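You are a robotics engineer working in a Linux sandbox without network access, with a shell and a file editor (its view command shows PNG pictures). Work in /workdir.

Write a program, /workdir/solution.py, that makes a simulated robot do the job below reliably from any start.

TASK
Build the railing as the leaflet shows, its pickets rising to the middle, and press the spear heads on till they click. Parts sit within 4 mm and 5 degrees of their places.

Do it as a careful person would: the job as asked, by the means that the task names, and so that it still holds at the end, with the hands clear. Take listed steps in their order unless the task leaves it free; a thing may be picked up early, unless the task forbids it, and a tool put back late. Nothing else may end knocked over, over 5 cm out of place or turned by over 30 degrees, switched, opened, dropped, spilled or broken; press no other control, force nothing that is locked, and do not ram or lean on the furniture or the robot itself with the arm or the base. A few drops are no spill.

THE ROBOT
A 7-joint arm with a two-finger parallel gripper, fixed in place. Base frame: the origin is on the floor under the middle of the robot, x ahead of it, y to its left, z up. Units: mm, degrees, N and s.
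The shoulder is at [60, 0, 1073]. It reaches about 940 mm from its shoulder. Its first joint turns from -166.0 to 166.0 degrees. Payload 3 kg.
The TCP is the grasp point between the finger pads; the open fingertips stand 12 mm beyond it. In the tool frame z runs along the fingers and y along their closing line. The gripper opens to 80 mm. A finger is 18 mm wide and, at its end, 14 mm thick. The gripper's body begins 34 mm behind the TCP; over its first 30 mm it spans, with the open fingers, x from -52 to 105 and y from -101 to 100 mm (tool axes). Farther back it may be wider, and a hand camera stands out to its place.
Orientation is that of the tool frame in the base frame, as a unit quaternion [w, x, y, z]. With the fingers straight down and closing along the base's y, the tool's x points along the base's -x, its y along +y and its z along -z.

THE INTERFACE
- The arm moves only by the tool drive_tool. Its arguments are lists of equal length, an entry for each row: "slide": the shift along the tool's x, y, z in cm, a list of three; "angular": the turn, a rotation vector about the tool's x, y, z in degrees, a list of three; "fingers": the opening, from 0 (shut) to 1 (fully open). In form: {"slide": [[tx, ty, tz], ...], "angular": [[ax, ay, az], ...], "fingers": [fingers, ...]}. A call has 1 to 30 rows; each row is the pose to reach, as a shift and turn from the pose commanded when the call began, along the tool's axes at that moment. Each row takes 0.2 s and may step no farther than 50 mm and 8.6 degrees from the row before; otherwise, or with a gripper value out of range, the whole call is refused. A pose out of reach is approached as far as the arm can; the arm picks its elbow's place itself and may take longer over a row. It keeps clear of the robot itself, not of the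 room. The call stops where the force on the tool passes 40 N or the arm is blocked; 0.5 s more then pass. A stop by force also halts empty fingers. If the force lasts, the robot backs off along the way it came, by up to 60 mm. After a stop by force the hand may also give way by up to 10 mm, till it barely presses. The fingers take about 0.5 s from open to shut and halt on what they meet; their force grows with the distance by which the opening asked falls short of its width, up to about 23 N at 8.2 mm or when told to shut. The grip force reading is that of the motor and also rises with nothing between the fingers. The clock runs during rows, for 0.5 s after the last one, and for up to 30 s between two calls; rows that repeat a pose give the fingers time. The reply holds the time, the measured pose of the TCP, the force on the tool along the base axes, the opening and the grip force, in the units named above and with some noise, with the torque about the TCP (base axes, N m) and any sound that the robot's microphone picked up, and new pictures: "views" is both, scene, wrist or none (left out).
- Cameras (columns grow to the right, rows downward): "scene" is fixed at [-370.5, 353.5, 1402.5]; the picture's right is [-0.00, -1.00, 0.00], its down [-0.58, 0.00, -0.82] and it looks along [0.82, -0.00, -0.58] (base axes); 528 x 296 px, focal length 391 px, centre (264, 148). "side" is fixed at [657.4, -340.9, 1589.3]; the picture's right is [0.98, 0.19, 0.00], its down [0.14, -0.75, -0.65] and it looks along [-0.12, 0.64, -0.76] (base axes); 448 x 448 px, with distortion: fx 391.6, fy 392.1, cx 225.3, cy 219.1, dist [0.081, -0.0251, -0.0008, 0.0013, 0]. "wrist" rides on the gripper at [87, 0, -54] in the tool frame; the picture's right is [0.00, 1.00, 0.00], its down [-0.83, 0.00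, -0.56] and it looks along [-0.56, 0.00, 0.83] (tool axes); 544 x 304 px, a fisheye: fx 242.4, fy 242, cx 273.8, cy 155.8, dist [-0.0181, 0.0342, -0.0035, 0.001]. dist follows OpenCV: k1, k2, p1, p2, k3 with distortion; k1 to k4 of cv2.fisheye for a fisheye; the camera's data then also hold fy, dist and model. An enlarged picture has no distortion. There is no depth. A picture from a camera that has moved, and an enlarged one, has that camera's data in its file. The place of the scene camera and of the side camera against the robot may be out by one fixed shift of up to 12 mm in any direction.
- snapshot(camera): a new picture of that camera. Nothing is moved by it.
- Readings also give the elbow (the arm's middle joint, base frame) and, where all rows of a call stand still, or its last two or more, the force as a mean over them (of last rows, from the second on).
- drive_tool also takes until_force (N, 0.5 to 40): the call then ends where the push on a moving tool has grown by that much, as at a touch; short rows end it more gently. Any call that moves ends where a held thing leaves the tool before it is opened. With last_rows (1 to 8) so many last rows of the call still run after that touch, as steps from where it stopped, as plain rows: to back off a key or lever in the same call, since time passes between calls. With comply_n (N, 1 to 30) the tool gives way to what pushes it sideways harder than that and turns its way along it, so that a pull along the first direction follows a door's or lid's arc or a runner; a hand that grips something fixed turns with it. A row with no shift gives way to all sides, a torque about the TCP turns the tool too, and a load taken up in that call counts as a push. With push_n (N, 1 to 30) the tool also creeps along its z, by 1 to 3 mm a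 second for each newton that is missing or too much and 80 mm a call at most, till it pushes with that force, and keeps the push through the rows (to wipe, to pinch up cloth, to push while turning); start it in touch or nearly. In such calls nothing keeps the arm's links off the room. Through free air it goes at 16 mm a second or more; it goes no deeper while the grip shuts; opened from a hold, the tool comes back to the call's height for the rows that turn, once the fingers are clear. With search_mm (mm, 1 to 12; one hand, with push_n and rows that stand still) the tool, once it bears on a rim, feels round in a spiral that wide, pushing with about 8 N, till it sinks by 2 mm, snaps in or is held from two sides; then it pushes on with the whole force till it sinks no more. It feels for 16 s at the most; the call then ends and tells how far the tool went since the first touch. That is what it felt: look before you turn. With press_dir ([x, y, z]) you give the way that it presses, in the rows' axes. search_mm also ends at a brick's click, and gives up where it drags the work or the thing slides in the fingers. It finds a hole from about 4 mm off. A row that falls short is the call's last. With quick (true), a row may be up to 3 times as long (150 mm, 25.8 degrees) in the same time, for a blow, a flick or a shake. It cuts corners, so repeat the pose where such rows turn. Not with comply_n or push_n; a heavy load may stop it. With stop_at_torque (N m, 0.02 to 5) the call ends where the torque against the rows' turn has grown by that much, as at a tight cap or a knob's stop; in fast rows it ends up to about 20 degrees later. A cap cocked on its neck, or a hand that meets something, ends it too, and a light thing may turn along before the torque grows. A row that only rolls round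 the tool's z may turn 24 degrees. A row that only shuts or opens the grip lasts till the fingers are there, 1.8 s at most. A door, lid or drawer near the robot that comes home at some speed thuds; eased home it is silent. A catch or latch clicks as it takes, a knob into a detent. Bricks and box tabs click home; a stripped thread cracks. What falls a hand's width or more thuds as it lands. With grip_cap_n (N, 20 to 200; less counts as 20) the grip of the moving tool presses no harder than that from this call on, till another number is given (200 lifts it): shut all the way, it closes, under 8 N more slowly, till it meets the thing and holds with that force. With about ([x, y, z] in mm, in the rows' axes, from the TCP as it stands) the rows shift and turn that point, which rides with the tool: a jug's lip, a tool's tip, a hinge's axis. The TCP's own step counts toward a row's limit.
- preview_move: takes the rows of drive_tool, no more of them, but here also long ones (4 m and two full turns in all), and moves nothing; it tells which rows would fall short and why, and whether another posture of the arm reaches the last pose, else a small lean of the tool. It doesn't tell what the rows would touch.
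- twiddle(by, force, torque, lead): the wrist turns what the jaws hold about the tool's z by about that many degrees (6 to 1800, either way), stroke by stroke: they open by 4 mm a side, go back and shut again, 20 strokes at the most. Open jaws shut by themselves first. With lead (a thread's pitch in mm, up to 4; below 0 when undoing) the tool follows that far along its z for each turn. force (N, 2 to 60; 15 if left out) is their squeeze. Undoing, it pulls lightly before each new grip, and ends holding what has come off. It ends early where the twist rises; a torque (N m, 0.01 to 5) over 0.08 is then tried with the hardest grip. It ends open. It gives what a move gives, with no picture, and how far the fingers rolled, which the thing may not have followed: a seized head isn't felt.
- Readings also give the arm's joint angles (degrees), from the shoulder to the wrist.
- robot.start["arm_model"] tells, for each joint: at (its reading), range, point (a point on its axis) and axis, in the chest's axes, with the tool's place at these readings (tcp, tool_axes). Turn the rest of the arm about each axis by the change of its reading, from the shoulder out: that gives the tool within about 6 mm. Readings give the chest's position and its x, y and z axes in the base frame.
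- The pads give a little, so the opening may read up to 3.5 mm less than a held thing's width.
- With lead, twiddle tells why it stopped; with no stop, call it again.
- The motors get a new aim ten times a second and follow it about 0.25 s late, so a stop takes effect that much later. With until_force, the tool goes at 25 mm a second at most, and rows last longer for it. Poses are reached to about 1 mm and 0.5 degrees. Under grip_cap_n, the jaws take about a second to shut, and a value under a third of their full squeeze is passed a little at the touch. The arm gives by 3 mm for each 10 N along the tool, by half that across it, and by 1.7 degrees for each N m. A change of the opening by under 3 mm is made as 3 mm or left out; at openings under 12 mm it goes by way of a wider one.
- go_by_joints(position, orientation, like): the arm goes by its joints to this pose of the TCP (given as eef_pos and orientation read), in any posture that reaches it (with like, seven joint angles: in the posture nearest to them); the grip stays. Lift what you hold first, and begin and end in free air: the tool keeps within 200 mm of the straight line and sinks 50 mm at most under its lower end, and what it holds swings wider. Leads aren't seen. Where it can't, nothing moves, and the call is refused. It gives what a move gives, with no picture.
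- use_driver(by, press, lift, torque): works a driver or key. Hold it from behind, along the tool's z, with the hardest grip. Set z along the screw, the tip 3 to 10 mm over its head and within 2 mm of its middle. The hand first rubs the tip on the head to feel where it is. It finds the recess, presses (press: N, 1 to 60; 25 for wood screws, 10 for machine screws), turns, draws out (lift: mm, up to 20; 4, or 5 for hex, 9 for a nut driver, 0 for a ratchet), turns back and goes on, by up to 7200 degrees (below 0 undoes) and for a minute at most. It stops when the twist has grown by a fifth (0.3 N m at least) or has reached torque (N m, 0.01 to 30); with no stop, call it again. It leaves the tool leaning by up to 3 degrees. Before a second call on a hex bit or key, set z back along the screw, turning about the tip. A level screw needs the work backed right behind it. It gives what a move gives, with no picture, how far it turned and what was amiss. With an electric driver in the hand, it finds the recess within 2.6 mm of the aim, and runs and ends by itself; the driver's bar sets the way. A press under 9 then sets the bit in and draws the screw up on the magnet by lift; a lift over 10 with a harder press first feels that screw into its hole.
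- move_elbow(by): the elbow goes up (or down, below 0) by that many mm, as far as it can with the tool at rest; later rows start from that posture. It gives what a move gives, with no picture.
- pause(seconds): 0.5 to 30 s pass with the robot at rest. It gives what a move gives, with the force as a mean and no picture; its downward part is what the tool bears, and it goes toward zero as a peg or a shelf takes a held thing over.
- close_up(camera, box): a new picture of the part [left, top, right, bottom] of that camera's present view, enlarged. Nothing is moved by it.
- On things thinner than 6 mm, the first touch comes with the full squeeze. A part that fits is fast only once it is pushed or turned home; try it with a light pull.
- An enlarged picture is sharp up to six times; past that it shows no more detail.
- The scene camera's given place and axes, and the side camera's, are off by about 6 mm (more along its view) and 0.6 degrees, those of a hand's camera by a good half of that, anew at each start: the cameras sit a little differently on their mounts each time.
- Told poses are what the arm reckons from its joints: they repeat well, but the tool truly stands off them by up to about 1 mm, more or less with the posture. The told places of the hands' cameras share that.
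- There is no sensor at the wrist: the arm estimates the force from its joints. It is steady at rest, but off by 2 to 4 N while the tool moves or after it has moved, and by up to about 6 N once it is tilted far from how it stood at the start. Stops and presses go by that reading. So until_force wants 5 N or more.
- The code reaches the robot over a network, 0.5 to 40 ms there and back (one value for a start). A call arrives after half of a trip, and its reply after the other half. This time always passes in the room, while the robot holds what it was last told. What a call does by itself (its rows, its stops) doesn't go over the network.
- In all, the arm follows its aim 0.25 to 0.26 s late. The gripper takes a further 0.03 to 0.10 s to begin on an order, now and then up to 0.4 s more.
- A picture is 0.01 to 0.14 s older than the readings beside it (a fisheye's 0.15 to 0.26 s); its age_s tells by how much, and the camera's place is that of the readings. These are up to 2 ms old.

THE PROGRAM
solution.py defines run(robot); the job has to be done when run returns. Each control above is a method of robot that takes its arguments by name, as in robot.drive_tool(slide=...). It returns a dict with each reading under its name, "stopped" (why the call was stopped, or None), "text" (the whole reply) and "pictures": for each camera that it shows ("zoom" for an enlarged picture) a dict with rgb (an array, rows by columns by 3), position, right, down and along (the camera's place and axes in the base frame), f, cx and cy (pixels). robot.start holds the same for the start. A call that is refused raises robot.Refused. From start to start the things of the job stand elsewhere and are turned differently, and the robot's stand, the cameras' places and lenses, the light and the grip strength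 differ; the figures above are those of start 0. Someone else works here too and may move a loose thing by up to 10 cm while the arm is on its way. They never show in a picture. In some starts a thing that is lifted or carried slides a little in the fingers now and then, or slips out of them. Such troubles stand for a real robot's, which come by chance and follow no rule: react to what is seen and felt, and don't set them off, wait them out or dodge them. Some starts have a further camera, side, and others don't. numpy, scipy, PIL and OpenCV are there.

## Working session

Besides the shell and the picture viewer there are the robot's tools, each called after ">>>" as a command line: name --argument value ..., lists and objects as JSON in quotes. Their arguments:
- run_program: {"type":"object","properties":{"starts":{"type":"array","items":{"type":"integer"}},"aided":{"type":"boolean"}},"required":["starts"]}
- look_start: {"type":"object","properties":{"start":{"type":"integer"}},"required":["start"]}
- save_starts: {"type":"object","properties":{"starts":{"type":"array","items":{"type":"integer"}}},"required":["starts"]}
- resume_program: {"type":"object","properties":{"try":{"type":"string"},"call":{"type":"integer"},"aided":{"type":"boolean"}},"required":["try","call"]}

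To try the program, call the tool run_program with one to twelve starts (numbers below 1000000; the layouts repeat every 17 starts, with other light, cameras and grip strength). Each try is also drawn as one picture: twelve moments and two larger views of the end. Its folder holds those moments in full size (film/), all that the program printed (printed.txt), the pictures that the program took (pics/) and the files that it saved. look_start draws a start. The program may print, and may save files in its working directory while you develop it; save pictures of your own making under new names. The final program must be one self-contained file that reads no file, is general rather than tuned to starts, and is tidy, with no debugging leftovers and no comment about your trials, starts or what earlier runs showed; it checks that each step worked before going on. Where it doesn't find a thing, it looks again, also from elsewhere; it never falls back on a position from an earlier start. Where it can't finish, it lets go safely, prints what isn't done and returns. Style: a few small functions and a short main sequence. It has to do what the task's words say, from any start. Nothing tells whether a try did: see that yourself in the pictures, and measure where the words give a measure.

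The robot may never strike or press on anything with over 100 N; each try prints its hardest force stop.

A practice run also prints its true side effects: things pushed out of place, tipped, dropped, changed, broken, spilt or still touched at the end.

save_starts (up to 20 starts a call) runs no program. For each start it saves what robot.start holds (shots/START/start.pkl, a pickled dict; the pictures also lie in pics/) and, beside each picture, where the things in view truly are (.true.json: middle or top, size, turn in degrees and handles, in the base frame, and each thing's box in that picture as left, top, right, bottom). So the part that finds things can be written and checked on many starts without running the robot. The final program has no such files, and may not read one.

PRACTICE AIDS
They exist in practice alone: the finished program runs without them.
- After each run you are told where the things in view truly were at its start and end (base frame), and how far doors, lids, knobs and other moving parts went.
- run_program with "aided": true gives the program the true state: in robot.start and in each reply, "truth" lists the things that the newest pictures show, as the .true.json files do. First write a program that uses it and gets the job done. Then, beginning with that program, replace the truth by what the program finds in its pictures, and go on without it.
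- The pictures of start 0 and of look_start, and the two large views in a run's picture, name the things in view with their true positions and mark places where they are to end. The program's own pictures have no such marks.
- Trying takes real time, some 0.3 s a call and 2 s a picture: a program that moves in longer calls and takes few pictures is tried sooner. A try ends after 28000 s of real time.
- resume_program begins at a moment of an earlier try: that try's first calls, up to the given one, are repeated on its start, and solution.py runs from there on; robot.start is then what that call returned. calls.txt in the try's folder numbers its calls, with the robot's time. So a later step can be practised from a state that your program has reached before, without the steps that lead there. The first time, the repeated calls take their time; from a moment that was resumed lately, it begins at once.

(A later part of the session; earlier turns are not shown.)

View /workdir/tmp/a.png

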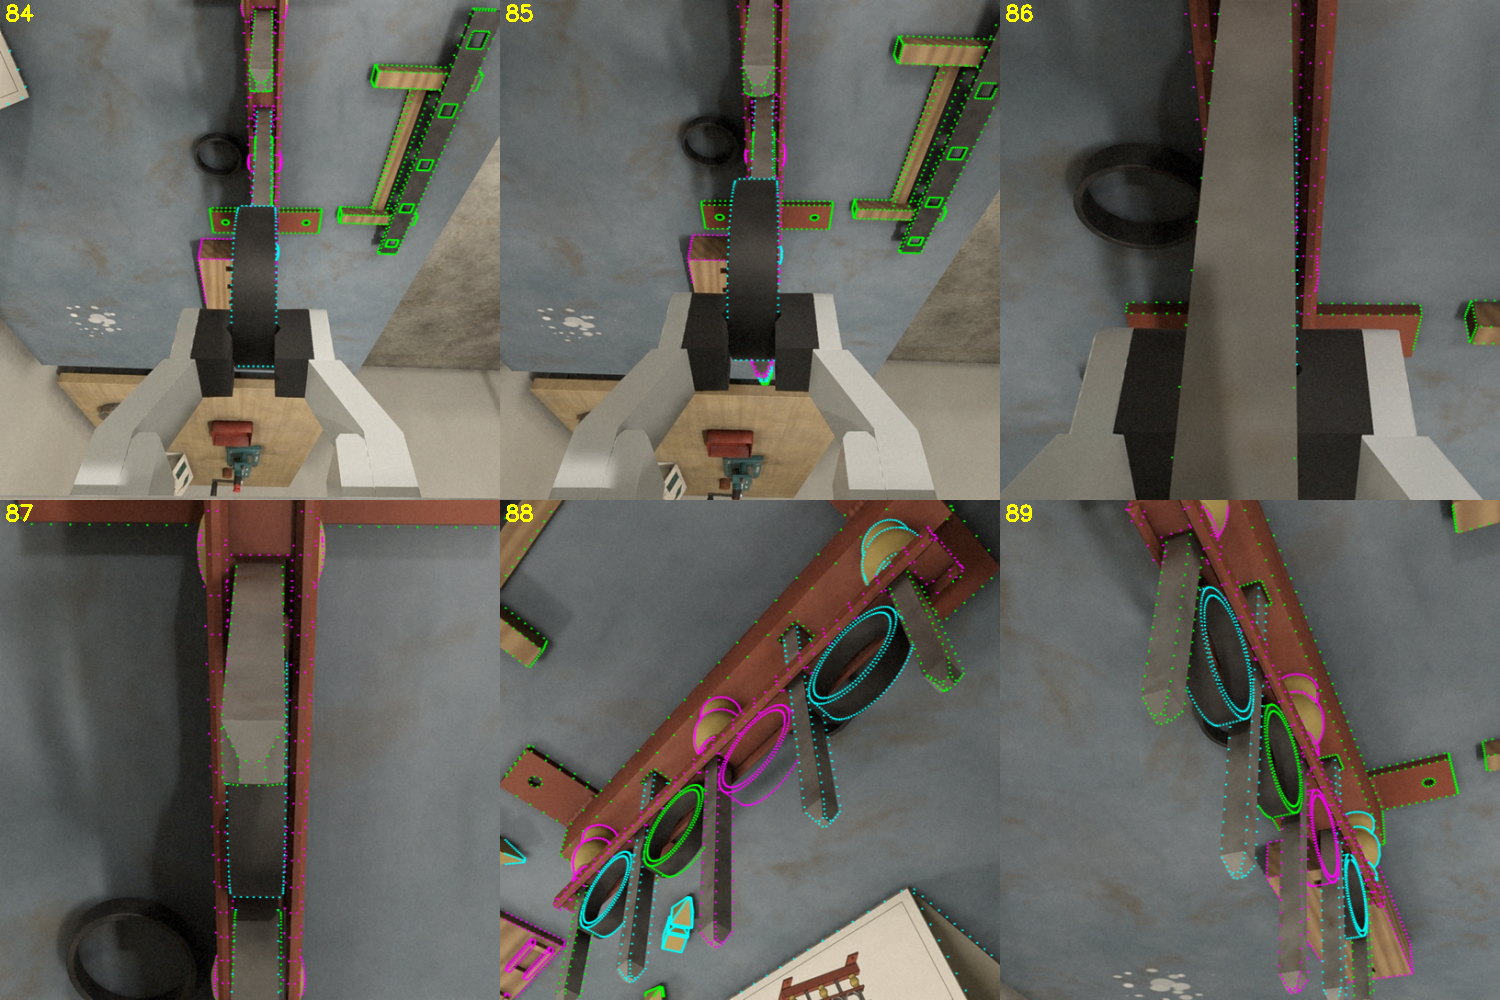

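```bash
cd /workdir && ls && wc -l src/*.py && ls runs | tail -12 && cat src/60_work.py
```

```text
exp
pics
runs
shots
solution.py
src
start0
tmp
tools
   64 src/00_head.py
   34 src/05_dev.py
    1 src/06_mode.py
   92 src/10_shape.py
   75 src/20_parts.py
   95 src/25_hand.py
  336 src/30_vision.py
  243 src/35_table.py
   81 src/40_chain.py
  197 src/45_plan.py
   89 src/50_arm.py
   17 src/55_survey.py
  489 src/60_work.py
   18 src/70_dev.py
 1831 total
022_start84
022_start99
023_start62
023_start84
024_start100
024_start101
024_start102
024_start103
024_start104
024_start105
024_start106
024_start107
# ---------------------------------------------------------------- the arm among the things

class Trouble(Exception):
    """A step did not work out."""


class Work:
    """The arm at its table, what is known of the things there, and the one that it holds."""

    def __init__(self, robot):
        self.arm, self.table, self.base, self.things = Arm(robot), None, None, []
        self.held, self.hold, self.width = None, None, 0.0        # hold is the tool's pose in the held thing's axes
        self.origin = None        # the lane by which it was taken
        self.poles = [picture["position"] for name, picture in robot.start["pictures"].items() if name != "wrist"]
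        ARMS.append(self)  #DEV

    def others(self, thing=None):
        return [other for other in self.things if other not in (thing, self.held)]

    def loose(self, kind):
        return [thing for thing in self.things if thing.kind is kind and not thing.place]

    def built(self):
        return [thing for thing in self.things if thing.place]

    def room(self, things=None):
        return Room(self.arm.chain, self.table, self.others() if things is None else things, self.poles)

    def forget(self, thing):
        self.things.remove(thing)
        if thing is self.held:
            self.held = None
        elif not thing.place:
            self.table.failed.append(thing)

    def lose(self, thing, how):
        self.forget(thing)
        raise Trouble(f"a {thing.kind.name} {how}")

    def check_grip(self):
        if self.held and self.arm.gap < self.width / 2:
            self.lose(self.held, "slipped out of the fingers")

    def go(self, q):
        """Takes the arm to a posture: straight up till it is clear, then by a free way."""
        arm, room, opening = self.arm, self.room(), round(self.arm.gap)
        held = (self.held.kind.shape, inverse(self.hold)) if self.held else None
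        up = room.lift(arm.T, opening, 13, held)
        if up > 0:
            arm.move(shift(z=up + 1) @ arm.T, step=12, until_force=15)
        way = room.route(arm.q, q, opening, held)
        if way is None:
            raise Trouble("there is no free way for the arm")
        for posture in way:
            if posture is way[-1]: inject(self, q=posture)  #DEV
            arrived = arm.swing(posture)
            self.check_grip()
            if not arrived:
                raise Trouble("the arm was stopped on its way")

    def views_of(self, things, from_here=True):
        """Yields views of some things: from where the arm stands, then from other sides."""
        corners = np.vstack([thing.corners for thing in things])
        if from_here:
            yield self.arm.look(surround(corners, 14))
        points = np.vstack([carry(T, shape.points[::1 + len(shape.points) // 60]) for shape, T in things])
        for q in viewpoints(self.room(), points, self.others()):
            self.go(q)
            yield self.arm.look(surround(corners, 25))

    def base_in(self, views):
        """The pose of the bottom rail as the views show it, or None."""
        base, others = self.base, [thing for thing in self.things if thing is not self.base]
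        T, support = fit(views, BASE, base.T, base.T, (1.5, 1.5, 0.5, 0.03, 0.03, 0.4), others)
        log('  base', support, apart(base.T, T))  #DEV
        return T if support > SEEN else None

    def move_base(self, T):
        """Notes a new pose of the bottom rail, and so of all that is built on it."""
        self.base.T, self.table.centre[2] = T, T[2, 3]
        for thing in self.built():
            thing.T = thing.place.T


def surround(points, margin):
    """The points, and more that lie so far from them."""
    return np.vstack([points + margin * way for way in (*np.eye(3), *-np.eye(3))])


# ---------------------------------------------------------------- looking over the table

def get_bearings(work):
    """Looks the table over, sets the camera right by the finger pads and the bottom rail, and takes stock."""
    arm = work.arm
    arm.move(shift(z=arm.chain.shoulder[2] + 150 - arm.T[2, 3]) @ arm.T, opening=80)
    for turn in (0, 9, -9):
        views, pad_views = [arm.look() for q in lookouts(arm, turn) if arm.swing(q)], []
        for opening in (30, 80):
            arm.fingers(opening)
            pad_views.append(arm.look(carry(arm.T, box(-25, 25, -opening / 2 - 25, opening / 2 + 25, -15, 20))))
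        found = first_sight(views, pad_views, work_point(arm))
        if found:
            arm.lens, work.table, work.base = found
            arm.table_tint, work.things = work.table.tint, [work.base]
            take_stock(views, work.table, work.things, fallen=False)
            note_things(work)  #DEV
            return
    raise Trouble("the bottom rail was not found")


def survey(work, turn, places):
    """Looks the table over again: forgets what is not where it was, and finds what is missing, also in the places."""
    views, base = [], work.base
    work.go(work.arm.q)
    work.arm.fingers(80)
    for q in lookouts(work.arm, turn):
        work.go(q)
        views.append(work.arm.look())
    for thing in [thing for thing in work.others(base) if not thing.place]:
        if measure(views, thing.kind, thing.T, work.others(thing), 2)[1] < least_support(thing.kind):
            work.things.remove(thing)
    if work.base_in(views) is None:
        loose = [thing for thing in work.others(base) if not thing.place]
        for found in find(views, work.table, BASE, loose, 1, fallen=False):
            work.move_base(min(found.T @ BASE.turns, key=lambda T: length(apart(base.T, T)[3:])))
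    for thing in [Thing(place.kind, place.T, place) for place in places]:
        if missing(thing.kind, work.things) and sits(work, thing, views, base.T):
            work.things.append(thing)
            if amiss(work, [thing], False):
                work.things.remove(thing)
    take_stock(views, work.table, work.things, fallen=True)
    note_things(work)  #DEV


def examine(work, thing):
    """Measures a fallen thing in close views from several sides, and forgets it if they do not show it."""
    kind, others, views = thing.kind, work.others(thing), list(work.views_of([thing], from_here=False))
    thing.doubtful = False
    if not views:
        return
    below = np.array([*thing.middle[:2], work.table.centre[2]])
    fits = refits(views, kind, thing.T, others)
    fits += askew(views, work.table, kind, others, 1, below, kind.shape.radius + 80)
    thing.T, support = max(fits, key=lambda entry: entry[1])
    log('  found close', kind.name, np.array([support for _, support in fits]), thing.middle, np.degrees(np.arccos(thing.T[2, 2] * .99999)), truly(kind, thing.T))  #DEV
    if support < (SEEN if kind is CHANNEL else SEEN + 0.12):
        work.forget(thing)
    elif kind in PICKETS:
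        ends = thing.T, thing.T @ shift(z=kind.shape.high[2]) @ FLIPPED
        log('  tips', [tip_shown(views, kind, T, others) for T in ends])  #DEV
        thing.T = max(ends, key=lambda T: tip_shown(views, kind, T, others))


def locate(work, thing):
    """Measures a resting thing closely; tells whether it lay as it was thought to."""
    kind, was = thing.kind, thing.T
    either_way = kind is SPEAR and was[2, 2] < 0.5
    sliding = either_way or kind in (CHANNEL, FLAT)
    for count, view in enumerate(work.views_of([thing])):
        fits = [measure([view], kind, T, work.others(thing), 8, sliding) for T in both_ways(kind, was)[:1 + either_way]]
        T, support = max(fits, key=lambda entry: entry[1])
        log('  locate', kind.name, support, apart(was, T), truly(kind, T))  #DEV
        if support > SEEN:
            thing.T = min(T @ kind.turns, key=lambda T: length(apart(was, T)[3:]))
            return count == 0 and alike(was, thing.T)
    work.lose(thing, "is not where it was")


def alike(A, B):
    off = apart(A, B)
    return length(off[:3]) < 4 and length(off[3:]) < 4


def sits(work, thing, views, base):
    """Whether the views show a part in its place on the bottom rail, which they show at base."""
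    goal, middle = base @ thing.place.own, thing.kind.shape.middle
    T, support = fit(views, thing.kind, goal, level(goal, thing.kind), (2, 2, 2, 2, 2, 2), work.others(thing), 2.5)
    log('  sits', thing.kind.name, support, apart(goal, T), truly(thing.kind, T))  #DEV
    return support > (0.25 if thing.kind is RING else SEEN) and length(carry(T, middle) - carry(goal, middle)) < 3.5


def amiss(work, things, from_here):
    """Those of some parts of the railing that no view shows in their places."""
    for view in work.views_of(things, from_here):
        base = work.base_in([view])
        things = [thing for thing in things if not sits(work, thing, [view], work.base.T if base is None else base)]
        if not things:
            break
    return things


# ---------------------------------------------------------------- taking and leaving things

def close_on(work, thing, lane):
    """Comes down the lane on a thing and shuts the fingers on it; returns the pose from which it came."""
    arm, grip = work.arm, lane.grip
    tool = thing.T @ lane.hold
    tool = shift(z=work.room(work.others(thing)).lift(tool, grip.opening)) @ tool
    above = shift(z=arm.T[2, 3] - tool[2, 3]) @ tool
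    arm.move(above, opening=grip.opening, rests=2)
    reached = arm.move(tool, until_force=8, step=10) or length(apart(arm.T, tool)[:3]) < 2.5
    if reached:
        arm.fingers(0)
    if not (reached and max(grip.width - 4.5, grip.width / 2) < arm.gap < grip.width + 2.5):
        arm.fingers(grip.opening)
        arm.move(above, step=15)
        grip.cost += 0.5
        work.lose(thing, "was missed by the fingers")
    return above


def turn_free(work, thing):
    """Turns a lying part that no grip suits, by shutting the fingers on it at a slant; tells whether it could."""
    kind, room = thing.kind, work.room(work.others(thing))

    def turned(tool):
        slant = wrap(heading(tool[:3, 1]) - heading(level(thing.T, kind)[:3, 1]), 180)
        return shift(*tool[:3, 3]) @ spin("z", slant) @ shift(*-tool[:3, 3]) @ thing.T

    for _ in range(3):
        picks = [lane for lane in lanes(room, Place(kind, thing.T), SLANTING.get(kind, ())).values()
                 if not clash(kind, turned(thing.T @ lane.hold), work.others(thing), 0)]
        if not picks:
            return False
        lane = min(picks, key=lambda lane: lane.cost)
        log('TURN FREE', kind.name, SLANTING[kind].index(lane.grip), lane.cost, apart(thing.T, turned(thing.T @ lane.hold)))  #DEV
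        work.go(lane.q)
        if locate(work, thing):
            break
    above = close_on(work, thing, lane)
    thing.T = turned(work.arm.T)
    work.arm.fingers(lane.grip.width + 11)
    work.arm.move(above, step=15)
    work.arm.fingers(80)
    return True


def take(work, thing, lane):
    """Grips a thing and lifts it up the lane."""
    arm, grip, above = work.arm, lane.grip, close_on(work, thing, lane)
    work.held, work.hold, work.width = thing, inverse(thing.T) @ arm.T, grip.width
    work.origin = lane._replace(place=Place(thing.kind, thing.T), hold=work.hold)
    inject(work, tool=above)  #DEV
    arm.move(shift(z=lane.place.rise + 10) @ arm.T, step=8)
    arm.move(above, step=15)
    work.check_grip()


def aim(work, place):
    """Looks at the held thing over its place: measures how it is held, and where the bottom rail is."""
    arm, thing = work.arm, work.held
    thing.T = arm.T @ inverse(work.hold)
    mouth = carry(place.T, thing.kind.shape.corners) + (0, 0, place.rise)
    view = arm.look(surround(np.vstack([thing.corners, mouth, mouth - (0, 0, 30)]), 25))
    work.check_grip()
    span = np.array([8, 0.3, 8, 0.2, 0.1 if thing.kind is RING else 6, 0.2])
    T, support = search([view], thing.kind, arm.T @ inverse(work.hold), arm.T, span, work.others())
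    log('  held', thing.kind.name, support, apart(work.hold, inverse(T) @ arm.T), truly(thing.kind, T))  #DEV
    if support < SEEN:
        raise Trouble(f"a {thing.kind.name} has shifted in the fingers")
    thing.T, work.hold = T, inverse(T) @ arm.T
    base = work.base_in([view]) if place.base else None
    if base is not None:
        work.move_base(work.base.T @ nudge(apart(work.base.T, base) / 2))
    elif place.base and place.kind in PICKETS and view.holds(view.pixels(place.T, (0, 0, place.rise)), 60):
        raise Trouble("the bottom rail is not where it was")


def centre_on_groove(work, place):
    """Moves a ring that hangs just over the channel rail to the middle of its groove."""
    arm, channel = work.arm, next(thing for thing in work.built() if thing.kind is CHANNEL)
    view = arm.look(surround(carry(place.T, RING.shape.corners), 12))
    work.held.T = arm.T @ inverse(work.hold)
    groove = shifted_by_rims(view, channel.T, [thing for thing in work.things if thing is not channel])
    log('  groove', apart(channel.T, groove)[1], 'ring', apart(groove, work.held.T)[1], 'tilt', work.held.T[2, 2], truly(RING, work.held.T))  #DEV
    arm.move(shift(*-apart(groove, work.held.T)[1] * groove[:3, 1]) @ arm.T, rests=1)


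def lower(work, place, aside):
    """Lowers the held thing into its place as far as there is room for the hand; tells whether it went."""
    arm, tool = work.arm, place.T @ work.hold
    low = work.room().lift(tool, round(work.width) + 11)
    log('  lower', place.kind.name, 'low', low, 'rise', place.rise)  #DEV
    entered = max(low, place.rise - 8)
    arm.move(shift(*aside, place.rise + 6) @ tool, rests=1)
    free = arm.move(shift(*aside, entered) @ tool, step=2, until_force=8)
    if place.kind is SPEAR and place.base:
        arm.sounds = ""
        if free:
            arm.move(shift(z=-8) @ tool, step=2, until_force=22)
        return "snap" in arm.sounds
    if free and entered > low:
        arm.move(shift(z=low) @ tool, step=10, until_force=8)
    if place.kind is RING and place.base:
        centre_on_groove(work, place)
    return not place.base or arm.T[2, 3] - tool[2, 3] < max(low + 3, place.slack)


def let_go(work, lane):
    """Opens the fingers and draws the hand up the lane."""
    arm, thing = work.arm, work.held
    arm.fingers(round(work.width) + 11)
    work.held, thing.T, thing.place = None, lane.place.T, lane.place if lane.place.base else None
    arm.move(shift(z=max(lane.top, arm.T[2, 3] - (thing.T @ work.hold)[2, 3])) @ thing.T @ work.hold, step=20)
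    arm.fingers(80)


def leave(work, lane):
    """Brings the held thing by the lane to its place, and lets go of it there."""
    arm, place = work.arm, lane.place
    for _ in range(3):
        work.go(lane.q)
        aim(work, place)
        if alike(work.hold, lane.hold):
            break
        lane = next(iter(lanes(work.room(), place, [Grip(work.hold, work.width)]).values()), None)
        if lane is None:
            raise Trouble(f"a {place.kind.name} is held so that it cannot be put in its place")
        work.hold = lane.hold
    for aside in [(0, 0)] * 2 + [carry(spin("z", 60 * k), (2.5, 0, 0))[:2] for k in (0, 3, 1, 4, 2, 5)]:
        arm.move(shift(z=place.rise + 12) @ place.T @ work.hold, step=15)
        aim(work, place)
        went = lower(work, place, aside)
        work.check_grip()
        if went:
            return let_go(work, lane)
    raise Trouble(f"a {place.kind.name} does not go into its place")


def put_back(work):
    """Lays the held thing down where it was taken from, however it now sits in the fingers."""
    arm, lane = work.arm, work.origin
    log('PUT BACK')  #DEV
    work.go(lane.q)
    work.hold, tool = lane.hold, lane.place.T @ lane.hold
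    arm.move(shift(z=lane.top) @ tool)
    arm.move(tool, step=6, until_force=8)
    let_go(work, lane)
    lane.grip.cost += 0.5


def transfer(work, thing, onward):
    """Takes a thing with one of the grips that have a lane onward, and leaves it where that lane ends."""
    for _ in range(3):
        picks = ways_to(work, thing, onward)
        if not picks:
            raise Trouble(f"a {thing.kind.name} cannot be gripped where it is")
        lane = min(picks.values(), key=lambda lane: lane.cost + onward[lane.grip].cost)
        log('transfer', thing.kind.name, 'grip', GRIPS[thing.kind].index(lane.grip), lane.cost, onward[lane.grip].cost, 'tops', lane.top, onward[lane.grip].top, 'goal' if onward[lane.grip].place.base else 'halt', onward[lane.grip].place.own[:3, 3])  #DEV
        work.go(lane.q)
        if locate(work, thing):
            break
    take(work, thing, lane)
    work.hold = onward[lane.grip].hold @ inverse(lane.hold) @ work.hold
    leave(work, onward[lane.grip])


def ways_to(work, thing, grips, others=None):
    """The lanes by which a resting thing can be taken with these grips."""
    place = Place(thing.kind, thing.T, 30 if thing.kind in PICKETS else 10)
    return lanes(work.room(work.others(thing) if others is None else others), place, grips)


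# ---------------------------------------------------------------- building

def choose(work, places):
    """A loose part and the lanes that lead it to one of the places, far ones first, if need be by way of a halt."""
    for place in sorted(places, key=lambda place: -length((place.T[:3, 3] - work.arm.chain.shoulder)[:2])):
        grips, parts = GRIPS[place.kind], work.loose(place.kind)
        onward = lanes(work.room(), place, grips[:1] if place.kind is RING else grips) if parts else {}
        for detour in (False, True) if onward else ():
            onward = by_way_of_halts(work.room(), place.kind, grips, onward) if detour else onward
            costs = [(lane.cost + onward[grip].cost, thing) for thing in parts
                     for grip, lane in ways_to(work, thing, onward).items()]
            if costs:
                return min(costs, key=lambda entry: entry[0])[1], onward
    return None, None


def free_one(work, places):
    """Turns one of the parts for these places so that it can be gripped, or else has them all sought anew."""
    parts = [thing for kind in dict.fromkeys(place.kind for place in places) for thing in work.loose(kind)]
    if not any(turn_free(work, thing) for thing in parts):
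        for thing in parts:
            work.forget(thing)
        raise Trouble(f"no {places[0].kind.name} is in sight and within reach")


def shut_in(work, steps):
    """The loose parts that are in the railing's way, or could not be gripped once it has grown as far as their step."""
    found, built = [], []
    railing = [Thing(place.kind, place.T) for places in steps for place in open_places(work, places)]
    for places in steps:
        built += [Thing(place.kind, place.T) for place in open_places(work, places)]
        for thing in [thing for kind in dict.fromkeys(place.kind for place in places) for thing in work.loose(kind)]:
            skin = carry(thing.T, thing.kind.shape.skin)
            others = [other for other in work.others(thing) if other.place or other.kind not in PICKETS]
            if (any(shape.gap(carry(inverse(T), skin)).min() < 8 for shape, T in railing)
                    or thing.kind not in PICKETS and not ways_to(work, thing, GRIPS[thing.kind], others + built)):
                found.append(thing)
    return found


def bring_forward(work, thing, steps):
    """Moves a part to where the finished railing leaves it in reach; tells whether that could be done now."""
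    grips = list(ways_to(work, thing, GRIPS[thing.kind]))
    room = work.room(work.others(thing) + [Thing(place.kind, place.T) for places in steps for place in places])
    found = [lane for halt in (halts(room, thing.kind) if grips else ()) for lane in lanes(room, halt, grips).values()]
    if found:
        transfer(work, thing, cheapest(found))
    return bool(found)


def open_places(work, places):
    return [place for place in places if not any(thing.place is place for thing in work.things)]


def advance(work, places):
    """Brings one more part towards its place, and checks it there; after the last of a step, checks them all."""
    thing, onward = choose(work, open_places(work, places))
    if thing is None:
        return free_one(work, open_places(work, places))
    transfer(work, thing, onward)
    wrong = amiss(work, [thing], True) if thing.place else []
    if not wrong and not open_places(work, places):
        wrong = amiss(work, [thing for thing in work.things if thing.place in places], False)
    if wrong:
        work.lose(wrong[0], "does not sit in its place")


def recover(work, turn, places):
    """Frees the hand, and finds out how everything lies."""
    if work.held:
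        put_back(work)
    survey(work, turn, places)
    for thing in [thing for thing in work.things if thing.doubtful]:
        examine(work, thing)


def build(work, steps):
    """Carries out the steps in their order, and goes on after a trouble as long as there are not too many."""
    early, troubles, unsure = shut_in(work, steps), 0, False
    for _ in range(90):
        places = next((places for places in steps if open_places(work, places)), None)
        if places is None:
            return
        try:
            if unsure:
                recover(work, 9 * (troubles % 3 - 1), open_places(work, places))
                early, unsure = shut_in(work, steps), False
            else:
                early = [thing for thing in early
                         if thing in work.loose(thing.kind) and not bring_forward(work, thing, steps)]
                advance(work, places)
        except Trouble as trouble:
            troubles, unsure = troubles + 1, True
            log('TROUBLE', trouble)  #DEV
            if too_many(work, trouble): raise  #DEV
            if troubles > 15:
                raise
    raise Trouble("the work is not getting on")


def stand_clear(work):
    """Puts back what is still held, and takes the hand well away."""
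    try:
        if work.held:
            put_back(work)
        work.go(lookouts(work.arm)[2])
    except (Trouble, work.arm.robot.Refused) as trouble:
        print(f"The hand could not be taken away: {trouble}.")


def run(robot):
    robot = Spy(robot)  #DEV
    work, steps = Work(robot), []
    try:
        get_bearings(work)
        plan_drops(work)  #DEV
        steps = design(work.base)
        build(work, steps)
        for thing in amiss(work, work.built(), False):
            print(f"Not confirmed: a {thing.kind.name} was not seen in its place at the end.")
    except (Trouble, robot.Refused) as trouble:
        left = [place.kind.name for places in steps for place in open_places(work, places)]
        print(f"Stopped because {trouble}. Not done: {', '.join(left) or 'the railing'}.")
    if work.table:
        stand_clear(work)
    log('end', work.arm.reply['clock'], time.process_time())  #DEV
```

```bash
cd /workdir && cat src/00_head.py src/05_dev.py src/20_parts.py src/25_hand.py src/50_arm.py src/55_survey.py src/70_dev.py
```

```text
"""Builds the border railing of the leaflet.

Every part is known by its shape. Its pose is measured by fitting that shape to the edges in the
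wrist camera's pictures: before it is picked, while it is held over its place, and once it is left
there. Grips are chosen from many by reach and by room for the arm. Units are mm, degrees and N.
"""
import itertools
from collections import namedtuple
from functools import cache, cached_property

import cv2
import numpy as np
from numpy.linalg import inv as inverse
from scipy.spatial import ConvexHull, KDTree
from scipy.spatial.transform import Rotation


# ---------------------------------------------------------------- poses

def pose(turn=np.eye(3), place=(0, 0, 0)):
    T = np.eye(4)
    T[:3, :3], T[:3, 3] = turn, place
    return T


def shift(x=0.0, y=0.0, z=0.0):
    return pose(place=(x, y, z))


def spin(axis, degrees):
    c, s = np.cos(np.radians(degrees)), np.sin(np.radians(degrees))
    i, j = {"x": (1, 2), "y": (2, 0), "z": (0, 1)}[axis]
    T = np.eye(4)
    T[i, i], T[i, j], T[j, i], T[j, j] = c, -s, s, c
    return T


def nudge(v):
    """The pose of a shift v[:3] and a rotation vector v[3:]."""
    return pose(cv2.Rodrigues(np.radians(np.asarray(v[3:], float)))[0], v[:3])


def apart(A, B):
    """The nudge that takes A to B, in A's axes."""
    D = inverse(A) @ B
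    return np.r_[D[:3, 3], Rotation.from_matrix(D[:3, :3]).as_rotvec(degrees=True)]


def carry(T, points):
    return np.asarray(points, float) @ T[:3, :3].T + T[:3, 3]


def heading(v):
    return np.degrees(np.arctan2(v[1], v[0]))


def wrap(angle, period=360):
    return (angle + period / 2) % period - period / 2


def length(v):
    return np.linalg.norm(v, axis=-1)


import pickle, time  #DEV
np.set_printoptions(precision=2, suppress=True, linewidth=200)  #DEV
PICS, LOGFILE, ARMS = [], [], []  #DEV
SKIP = ('clock', 'eef_pos', 'orientation', 'force', 'torque', 'finger_gap', 'finger_force', 'joint angles', 'elbow', 'chest position', 'chest axes', "joints allow a turn about the tool's z of")  #DEV
def log(*a):  #DEV
    if not LOGFILE: LOGFILE.append(open('log.txt', 'w'))  #DEV
    print(*[round(float(x), 2) if isinstance(x, (float, np.floating)) else x for x in a], file=LOGFILE[0], flush=True)  #DEV
def note_move(arm, T):  #DEV
    r = arm.reply  #DEV
    log('   mv', TRUTH.get('calls'), r['clock'], np.array(r['eef_pos']), 'err', apart(T, arm.measured), 'F', r['force'], 'gap', r['finger_gap'], r['finger_force'], 'q', arm.q.round().astype(int), r['stopped'] or '', *[l for l in r['text'].split('\n') if l.split(':')[0] not in SKIP])  #DEV
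def note_view(arm, view, picture):  #DEV
    view.number = len(PICS); PICS.append(0)  #DEV
    w = ARMS[0]; state = dict(things=[(t.kind.name, t.T, t is w.held, bool(t.place)) for t in w.things], hold=w.hold, truth=TRUTH.get('now'))  #DEV
    with open('pics.pkl', 'ab') as f: pickle.dump((dict(picture, state=state, rgb=cv2.imencode('.png', picture['rgb'])[1]), view.opening, arm.lens, arm.table_tint, arm.reply['clock']), f)  #DEV
    log('   pic', view.number, 'f', view.f)  #DEV
TRUTH = {}  #DEV
class Spy:  #DEV
    def __init__(self, robot): self.robot, self.calls = robot, 0  #DEV
    def __getattr__(self, name):  #DEV
        f = getattr(self.robot, name)  #DEV
        if name in ('start', 'Refused'): return f  #DEV
        def call(**k):  #DEV
            self.calls += 1; TRUTH['calls'] = self.calls; r = f(**k)  #DEV
            if r.get('truth'): TRUTH['now'] = r['truth']  #DEV
            return r  #DEV
        return call  #DEV
def truly(kind, T):  #DEV
    m = carry(T, kind.shape.middle); c = [t for t in TRUTH.get('now', []) if t['name'].endswith(kind.name)]  #DEV
    if not c: return ''  #DEV
    t = min(c, key=lambda t: length(m - t['centre']))  #DEV
    return f"TRUE {(m - t['centre']).round(1)} tilt {t['tilt']}" if length(m - t['centre']) < 120 else ''  #DEV
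def note_things(work):  #DEV
    log('things', {k.name: sum(t.kind is k for t in work.things) - n for k, n in STOCK.items() if sum(t.kind is k for t in work.things) != n}, 'z', work.table.centre[2], 'cpu', time.process_time())  #DEV
    with open('things.pkl', 'ab') as f: pickle.dump(([(t.kind.name, t.T) for t in work.things], work.table.T, work.table.half, work.table.centre), f)  #DEV
# ---------------------------------------------------------------- the parts

PITCH, SEAT, BEAM = 64, 12, 38        # bottom rail: holes apart, their floor, its top
HOLES = [PITCH * k for k in range(-2, 3)]
SLOTS = [42 * k for k in range(-2, 3)]        # of the picket stand
UPRIGHT, LYING, FLIPPED = np.eye(4), spin("y", 90), spin("x", 180)
QUARTERS = [spin("z", a) for a in (0, 90, 180, 270)]
EIGHTHS = [turn @ way for way in (UPRIGHT, FLIPPED) for turn in QUARTERS]


class Kind:
    """A sort of thing: how it looks, which turns leave it the same, and how it rests on the table.

    The first of its rests is the usual one. Its halts, in which it may be put down on the way, are the
    stops at each quarter turn.
    """

    def __init__(self, name, shape, colour, rests, turns=QUARTERS[::2], stops=()):
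        self.name, self.shape, self.colour, self.turns = name, shape, colour, np.array(turns)
        self.rests, self.halts = rests, []
        for T in [turn @ stop for stop in stops for turn in QUARTERS]:
            if not any(np.allclose(T @ turn, other) for turn in turns for other in self.halts):
                self.halts.append(T)


def picket(name, size):
    shape = Shape([stack(square, (10, 0), (10, size - 7), (4, size))])
    return Kind(name, shape, "iron", [shift(z=5) @ LYING], QUARTERS, [shift(z=5) @ LYING, UPRIGHT])


def holes(width, z, facing=1):
    return [(square(width, z, x), facing) for x in HOLES]


def flange(side):
    return np.vstack([box(-150, 150, 7.2 * side, 12 * side, 4.7, 8.2),
                      box(-148.5, 148.5, 8.7 * side, 10.5 * side, 9.7, 9.7)])


BASE = Kind("bottom rail", Shape(
    [box(-160, 160, -13, 13, 6, BEAM), box(120, 160, -70, 70, 0, 6), box(-160, -120, -70, 70, 0, 6)],
    holes(14.3, BEAM) + [(circle(9, 6, x, y, 12), 1) for x in (-140, 140) for y in (-52, 52)]), "red", [UPRIGHT])
PICKETS = SHORT, MEDIUM, LONG = picket("short picket", 170), picket("medium picket", 190), picket("long picket", 210)
COLLAR_RESTS = [shift(z=25), shift(z=15) @ LYING]
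COLLAR = Kind("collar", Shape(
    [stack(circle, (24.2, 25 * s), (24.2, 20 * s), (19.5, 14 * s)) for s in (1, -1)]
    + [stack(circle, (19.5, -14), (27.5, -8), (30, -3.5), (30, 3.5), (27.5, 8), (19.5, 14))],
    [(square(13.2, 25 * s), s) for s in (1, -1)], 1.5),
    "brass", COLLAR_RESTS, EIGHTHS, [*COLLAR_RESTS, COLLAR_RESTS[1] @ spin("z", 45)])
CHANNEL = Kind("channel rail", Shape(
    [box(-150, 150, -12, 12, 0, 4.7), flange(1), flange(-1)], holes(14.2, 4.7) + holes(12, 0, -1)),
    "red", [shift(z=14), UPRIGHT], stops=[UPRIGHT])
RING_RESTS = [shift(z=33.5) @ spin("x", 90), shift(z=25.5) @ spin("x", 90), shift(z=6)]
RING = Kind("ring", Shape(
    [stack(circle, (51, -5.9), (51, 5.9))], [(circle(45, 5.9 * s), s) for s in (1, -1)], 1.5, bore=45),
    "iron", RING_RESTS, [spin("z", a) @ way for way in (UPRIGHT, FLIPPED) for a in range(0, 360, 5)], RING_RESTS[1:])
FLAT = Kind("flat rail", Shape([box(-150, 150, -12, 12, -2.5, 2.5)], holes(13.7, 2.5) + holes(13.7, -2.5, -1)),
            "iron", [shift(z=16.5), shift(z=2.5)], EIGHTHS[::2], [shift(z=2.5)])
SPEAR_RESTS = [shift(z=8.4) @ spin("y", 89), UPRIGHT]
SPEAR = Kind("spear head", Shape(
    [stack(square, (16.7, 0), (16.7, 20)), stack(square, (17.1, 20), (17.1, 23), (8, 26)),
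     stack(square, (8, 26), (18, 34), (2.4, 58))], [(square(13, 0), -1)], 1.0),
    "brass", SPEAR_RESTS, QUARTERS, SPEAR_RESTS)

LEAFLET = Kind("leaflet", Shape([np.array([(x, y, z) for x in (-211, 211) for y, z in ((0, 0), (150, 263), (198, 0))])],
                                step=6.0), "paper", [UPRIGHT], [UPRIGHT])
STAND = Kind("picket stand", Shape([box(-105, 105, -40, 40, 0, 35)], step=3.0), "wood", [UPRIGHT])
CRADLES = Kind("ring stand", Shape(
    [box(-72, 72, -45, 45, 0, 8)] + [box(x - 23, x + 23, y + 6.7 * s, y + 10.7 * s, 8, 14)
                                     for x in (-42, 42) for y in (-28, 28) for s in (1, -1)]), "wood", [UPRIGHT])
TRESTLE = Kind("trestle", Shape(
    [box(x - 7.5, x + 7.5, -47, 47, 0, 14) for x in (-90, 90)] + [box(-90, 90, -8, 8, 0, 10)]), "wood", [UPRIGHT])
POINTED = (SPEAR, *PICKETS)        # these look different from their two ends


# ---------------------------------------------------------------- the hand and its grips

LENS = shift(87, 0, -54) @ spin("y", -34.26) @ spin("z", 90)        # the wrist camera in the tool's axes
PALM = Shape([np.vstack([box(-20, 20, -101, 100, -34, -34), box(-32, 32, -104, 102, -126, -85)])], step=6.0)
FITTINGS = Shape([box(-52, -25, -21, 21, -88, -44), carry(LENS, box(-14, 14, -14, 14, -30, 0)),
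                  np.vstack([box(20, 30, -9, 9, -112, -94), box(86, 104, -9, 9, -84, -68)])], step=6.0)
PAD = np.array([[(8.9, 2, 9.3), (8.9, 9.45, 9.3)], [(8.9, 9.45, 9.3), (8.9, 9.45, -6.3)],      # edges of a black pad
                [(8.9, 7.95, -6.3), (-8.7, 8.25, -5.8)], [(-8.7, 2, -5.8), (-8.7, 8.25, -5.8)]])


@cache
def fingers(opening):
    half = opening / 2
    return Shape([np.vstack([box(-9, 9, s * half, s * (half + 14), -6, 12),
                             box(-10.5, 10.5, s * (half + 3), s * (half + 26), -40, -30)]) for s in (1, -1)], step=6.0)


def pad_edges(opening):
    """Points on the edges of both pads, and the edges' directions there."""
    ends = np.vstack([(PAD + (0, opening / 2, 0)) * (1, side, 1) for side in (1, -1)])
    spans = ends[:, 1] - ends[:, 0]
    points = ends[:, 0] + np.linspace(0.15, 0.85, 10)[:, None, None] * spans
    return points.reshape(-1, 3), np.tile(spans / length(spans)[:, None], (10, 1))


def hand_pose(place, bearing, tilt=0.0, roll=0.0):
    """The tool pointing down, then tilted towards the bearing; that lowers its camera unless roll is 180."""
    return shift(*place) @ spin("z", bearing) @ spin("y", 180 - tilt) @ spin("z", roll)


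class Grip:
    """A way to hold a thing: the tool's pose in the thing's axes, the width held, and a cost for being less sure."""

    def __init__(self, hold, width, cost=0.0, slant=0.0):
        self.hold, self.width, self.cost = hold, width, cost
        self.opening = round(width / np.cos(np.radians(slant)) + 18 * np.tan(np.radians(slant))) + 11


def grips_at(frame, width, tilts, cost=0.0, yaws=(0,), floor=np.inf):
    """Grips from above at a frame's origin, drawn back so that the fingertips clear a floor that far below."""
    grips = []
    for tilt, yaw in itertools.product(tilts, yaws):
        slant = np.radians(abs(tilt))
        back = max(0, 12 * np.cos(slant) + 9 * np.sin(slant) + 1.6 - floor)
        grips.append(Grip(frame @ hand_pose((0, 0, back), yaw, tilt), width, cost + abs(tilt) / 200))
    return grips


def picket_grips(kind):
    top, middle = shift(z=kind.shape.high[2] - 15), shift(z=kind.shape.middle[2] + 10) @ LYING
    return (grips_at(top, 10, (0, 10, -10, 20, -20, 30, -30)) + grips_at(top, 10, (-40, 40, 50), 0.6)
            + grips_at(middle, 10, (-28, -15, 0, 15), 1.5, BOTH_WAYS, floor=5)
            + [grip for x in (-45, -25, 30, 55)
               for grip in grips_at(middle @ shift(x), 10, (-25, 0), 2.5, BOTH_WAYS, floor=5)])


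def rail_grips(on_trestle, on_table):
    """on_trestle and on_table tell how far below the rail's origin the fingertips may reach there."""
    return (grips_at(UPRIGHT, 24, (0, 8, -8), floor=on_trestle)
            + grips_at(UPRIGHT, 24, (20, -20, -35), 0.5, floor=on_trestle)
            + [grip for x in (-20, 20) for grip in grips_at(shift(x), 24, (0, 20, -20, -35), 1.5, floor=on_trestle)]
            + grips_at(UPRIGHT, 24, (0, -20), 1.0, floor=on_table))


def slanting_grips(frame, width, floor, most):
    """Grips that meet a lying thing at a slant of up to most, so that it turns as the fingers shut."""
    return [Grip(grip.hold, width, grip.cost + slant / 20, slant) for slant in range(15, most + 1, 15) for grip in
            grips_at(frame, width, (0, -20, -35, -45, 20), 0.0, (slant, -slant, 180 + slant, 180 - slant), floor)]


BOTH_WAYS, EDGEWISE = (0, 180), spin("x", -90)
GRIPS = {kind: picket_grips(kind) for kind in PICKETS}
SIDES = [spin("z", yaw) for yaw in range(0, 90, 15)]        # of a collar
GRIPS[COLLAR] = [grip for side in SIDES for grip in (
    grips_at(side @ shift(z=1), 30, (-20, -35, -45, -53))
    + grips_at(side @ shift(z=26), 24, (0, 20, -20, -35), 0.1)
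    + grips_at(side @ shift(3, 0, 28), 24, (-45,), 0.6)
    + grips_at(side @ LYING @ shift(z=3), 30, (30, 15, 0, -20, -40), 1.2)                       # when it lies
    + grips_at(side @ LYING @ shift(z=3), 50, (0, -20, -40), 1.2, (90,)))]                      # by its ends
GRIPS[CHANNEL], GRIPS[FLAT] = rail_grips(2.6, 0), rail_grips(6, 2.5)
GRIPS[RING] = (grips_at(EDGEWISE @ shift(z=28), 11.8, (0,))                                     # by its faces
               + grips_at(EDGEWISE, 51, (0, -15, -30, -45), 0.5, (90, 270))                     # across it
               + grips_at(UPRIGHT, 51, (0, -20, -45, 31), 0.5, floor=6)
               + grips_at(shift(y=24), 3, (0, -20), 1.0, BOTH_WAYS, floor=6))                   # by its wall
GRIPS[SPEAR] = (grips_at(shift(z=11) @ LYING, 16.7, (-45, -40, -30, -20, -10, 0, 10), 0.0, BOTH_WAYS, floor=8.4)
                + grips_at(shift(z=29) @ LYING, 17.5, (-45, -30, 30), 0.6, BOTH_WAYS, floor=8.4)
                + grips_at(shift(z=29), 17.5, (0, 10, -10, 20, -20, 30, -30), 0.3)
                + grips_at(shift(z=36), 17.5, (-25, -30, -35), 0.8)
                + grips_at(shift(z=29) @ EDGEWISE, 58, (0, -15, -30, -45), 0.8, BOTH_WAYS, floor=8.4))    # by its ends
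SLANTING = {kind: [grip for z in kind.shape.middle[2] + np.array([-45, 10, 55])
                   for grip in slanting_grips(shift(z=z) @ LYING, 10, 5, 45)] for kind in PICKETS}
SLANTING[CHANNEL], SLANTING[FLAT] = slanting_grips(UPRIGHT, 24, 0, 30), slanting_grips(UPRIGHT, 24, 2.5, 15)
SLANTING[SPEAR] = slanting_grips(shift(z=29) @ LYING, 17, 8.4, 60)


# ---------------------------------------------------------------- moving and looking

class Arm:
    """The robot, driven by tool poses. T is the pose commanded; the wrist camera's place corrects the readings."""

    def __init__(self, robot):
        self.robot, self.reply, self.chain = robot, robot.start, Chain(robot.start)
        self.lens, self.table_tint, self.bias, self.sounds = LENS, None, np.zeros(3), ""
        self.T, self.opening = self.measured, self.gap

    @property
    def measured(self):
        w, x, y, z = self.reply["orientation"]
        return pose(Rotation.from_quat([x, y, z, w]).as_matrix(), self.reply["eef_pos"] + self.bias)

    @property
    def q(self):
        return np.array(self.reply["joint angles"])

    @property
    def gap(self):
        return self.reply["finger_gap"]

    def ended(self, reply, T):
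        """Takes in the reply to a move towards T, and tells whether the tool got there."""
        self.reply, self.sounds = reply, self.sounds + str(reply.get("heard", ""))
        arrived = not reply["stopped"] and "out of reach" not in reply["text"]
        self.T = T if arrived else self.measured
        note_move(self, T)  #DEV
        return arrived

    def move(self, *poses, opening=None, step=30.0, rests=0, **options):
        """Drives the tool straight through the poses, step mm a row; tells whether it got there."""
        self.opening, path = self.opening if opening is None else opening, []
        for A, B in zip((self.T, *poses), poses):
            way = apart(A, B)
            count = int(max(length(way[:3]) / step, length(way[3:]) / 7)) + 1
            path += [A @ nudge(way * (k + 1) / count) for k in range(count)]
        path += [(self.T, *poses)[-1]] * rests
        for first in range(0, len(path), 30):
            part = path[first:first + 30]
            rows = np.array([apart(self.T, T) for T in part])
            reply = self.robot.drive_tool(slide=(rows[:, :3] / 10).tolist(), angular=rows[:, 3:].tolist(),
                                          fingers=[min(1.0, self.opening / 80)] * len(rows), views="none", **options)
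            if not self.ended(reply, part[-1]):
                return False
        return True

    def fingers(self, opening):
        if opening != self.opening:
            self.move(opening=opening, rests=3)

    def swing(self, q, tries=2):
        """Goes to the posture q by the joints, in hops that bow little, or else in rows; tells whether it got there."""
        way = np.linspace(self.q, q, 9)
        tools = self.chain.tools(way)
        bow = tools[:, :3, 3] - np.linspace(*tools[[0, -1], :3, 3], 9)
        if length(bow).max() > 90 or bow[:, 2].min() < -25:
            return self.swing(way[4]) and self.swing(q)
        x, y, z, w = Rotation.from_matrix(tools[-1, :3, :3]).as_quat()
        try:
            return self.ended(self.robot.go_by_joints(position=(tools[-1, :3, 3] - self.bias).tolist(),
                                                      orientation=[w, x, y, z], like=q.tolist()), tools[-1])
        except self.robot.Refused:
            log('REFUSED', self.q, q)  #DEV
            if not tries:
                return self.move(*tools[1:], step=15)
            return self.move(*tools[1:5], step=15) and self.swing(q, tries - 1)

    def look(self, points=None):
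        """A view at rest, enlarged so far as still shows the points."""
        self.reply, camera = self.robot.pause(seconds=0.5), self.robot.start["pictures"]["wrist"]
        centre, height = np.array([camera["cx"], camera["cy"]]), camera["rgb"].shape[0]
        low, side = np.array([centre[0] - 0.41 * height, 0]), 0.82 * height
        if points is not None:
            rays = carry(inverse(self.T @ self.lens), points)
            aside = length(rays[:, :2])[:, None] + 1e-6
            pixels = rays[:, :2] / aside * np.arctan2(aside, rays[:, 2:]) * camera["f"]
            pixels = np.clip(pixels, -height / 2, height / 2) + centre
            side = np.clip(np.ptp(pixels, axis=0).max() + 10, 0.35 * height, height)
            low = (pixels.min(0) + pixels.max(0) - side) / 2
            low[1] = np.clip(low[1], 0, height - side)
        picture = self.robot.close_up(camera="wrist", box=[int(v) for v in (*low, *(low + side))])["pictures"]["zoom"]
        view = View(picture, self.gap, self.lens, self.table_tint)
        self.T, self.bias = view.tool, view.tool[:3, 3] - self.reply["eef_pos"]
        note_view(self, view, picture)  #DEV
        return view


def work_point(arm):
    """A point near the middle of the work: where the scene camera looks, at about a table's height."""
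    camera = arm.robot.start["pictures"]["scene"]
    eye, along = np.array(camera["position"]), np.array(camera["along"])
    return eye + along * (arm.chain.shoulder[2] - 330 - eye[2]) / along[2]


def lookouts(arm, turn=0.0):
    """Postures high over the table from which the camera covers it: a near row and a far row."""
    shoulder = arm.chain.shoulder
    ahead = heading(work_point(arm) - shoulder) + turn
    rows = [(420, a, 0, 0) for a in (-36, -18, 0, 18, 36)] + [(640, a, 38, 180) for a in (28, 9, -9, -28)]
    goals = np.array([hand_pose(carry(shift(*shoulder) @ spin("z", ahead + a), (r, 0, 150)), ahead + a, tilt, roll)
                      for r, a, tilt, roll in rows])
    return arm.chain.solve(goals, arm.chain.seeds(goals)[:, 0])[0]


DROPS, STREAK = {}, [0, 0]  #DEV
def too_many(work, trouble):  #DEV
    n = len(work.built()); STREAK[:] = n, (STREAK[1] + 1 if n == STREAK[0] else 1)  #DEV
    return STREAK[1] > 3  #DEV
def plan_drops(work):  #DEV
    rng = DROPS['rng'] = np.random.default_rng(int(work.base.T[:2, 3] @ (1000, 10)) % 100000)  #DEV
    for name, (chance, count) in MODE.items() if TRUTH.get('now') else ():  #DEV
        DROPS[name] = [0] * rng.integers(count) + [1] if rng.random() < chance else []  #DEV
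def inject(work, tool=None, q=None):  #DEV
    if not work.held: return  #DEV
    arm, rng, todo = work.arm, DROPS['rng'], DROPS.get(work.held.kind.name.split()[-1], [])  #DEV
    if q is None: DROPS['now'] = todo.pop(0) if todo else 0  #DEV
    if not DROPS.get('now') or (q is None and rng.random() < (0.8 if work.held.kind in PICKETS else 0.6)): return  #DEV
    DROPS['now'] = 0  #DEV
    if q is None: arm.move(shift(z=rng.uniform(40, max(45, min(100, tool[2, 3] - arm.T[2, 3])))) @ arm.T, step=8)  #DEV
    else: arm.swing(arm.q + (q - arm.q) * rng.uniform(0.05, 0.5))  #DEV
    T = arm.T @ inverse(work.hold); log('INJECT', work.held.kind.name, 'lift' if q is None else 'carry', carry(T, work.held.kind.shape.middle), 'from', work.origin.place.T[:3, 3])  #DEV
    arm.fingers(round(work.width) + 6); arm.robot.pause(seconds=0.5); work.lose(work.held, 'was dropped for a test')  #DEV
```

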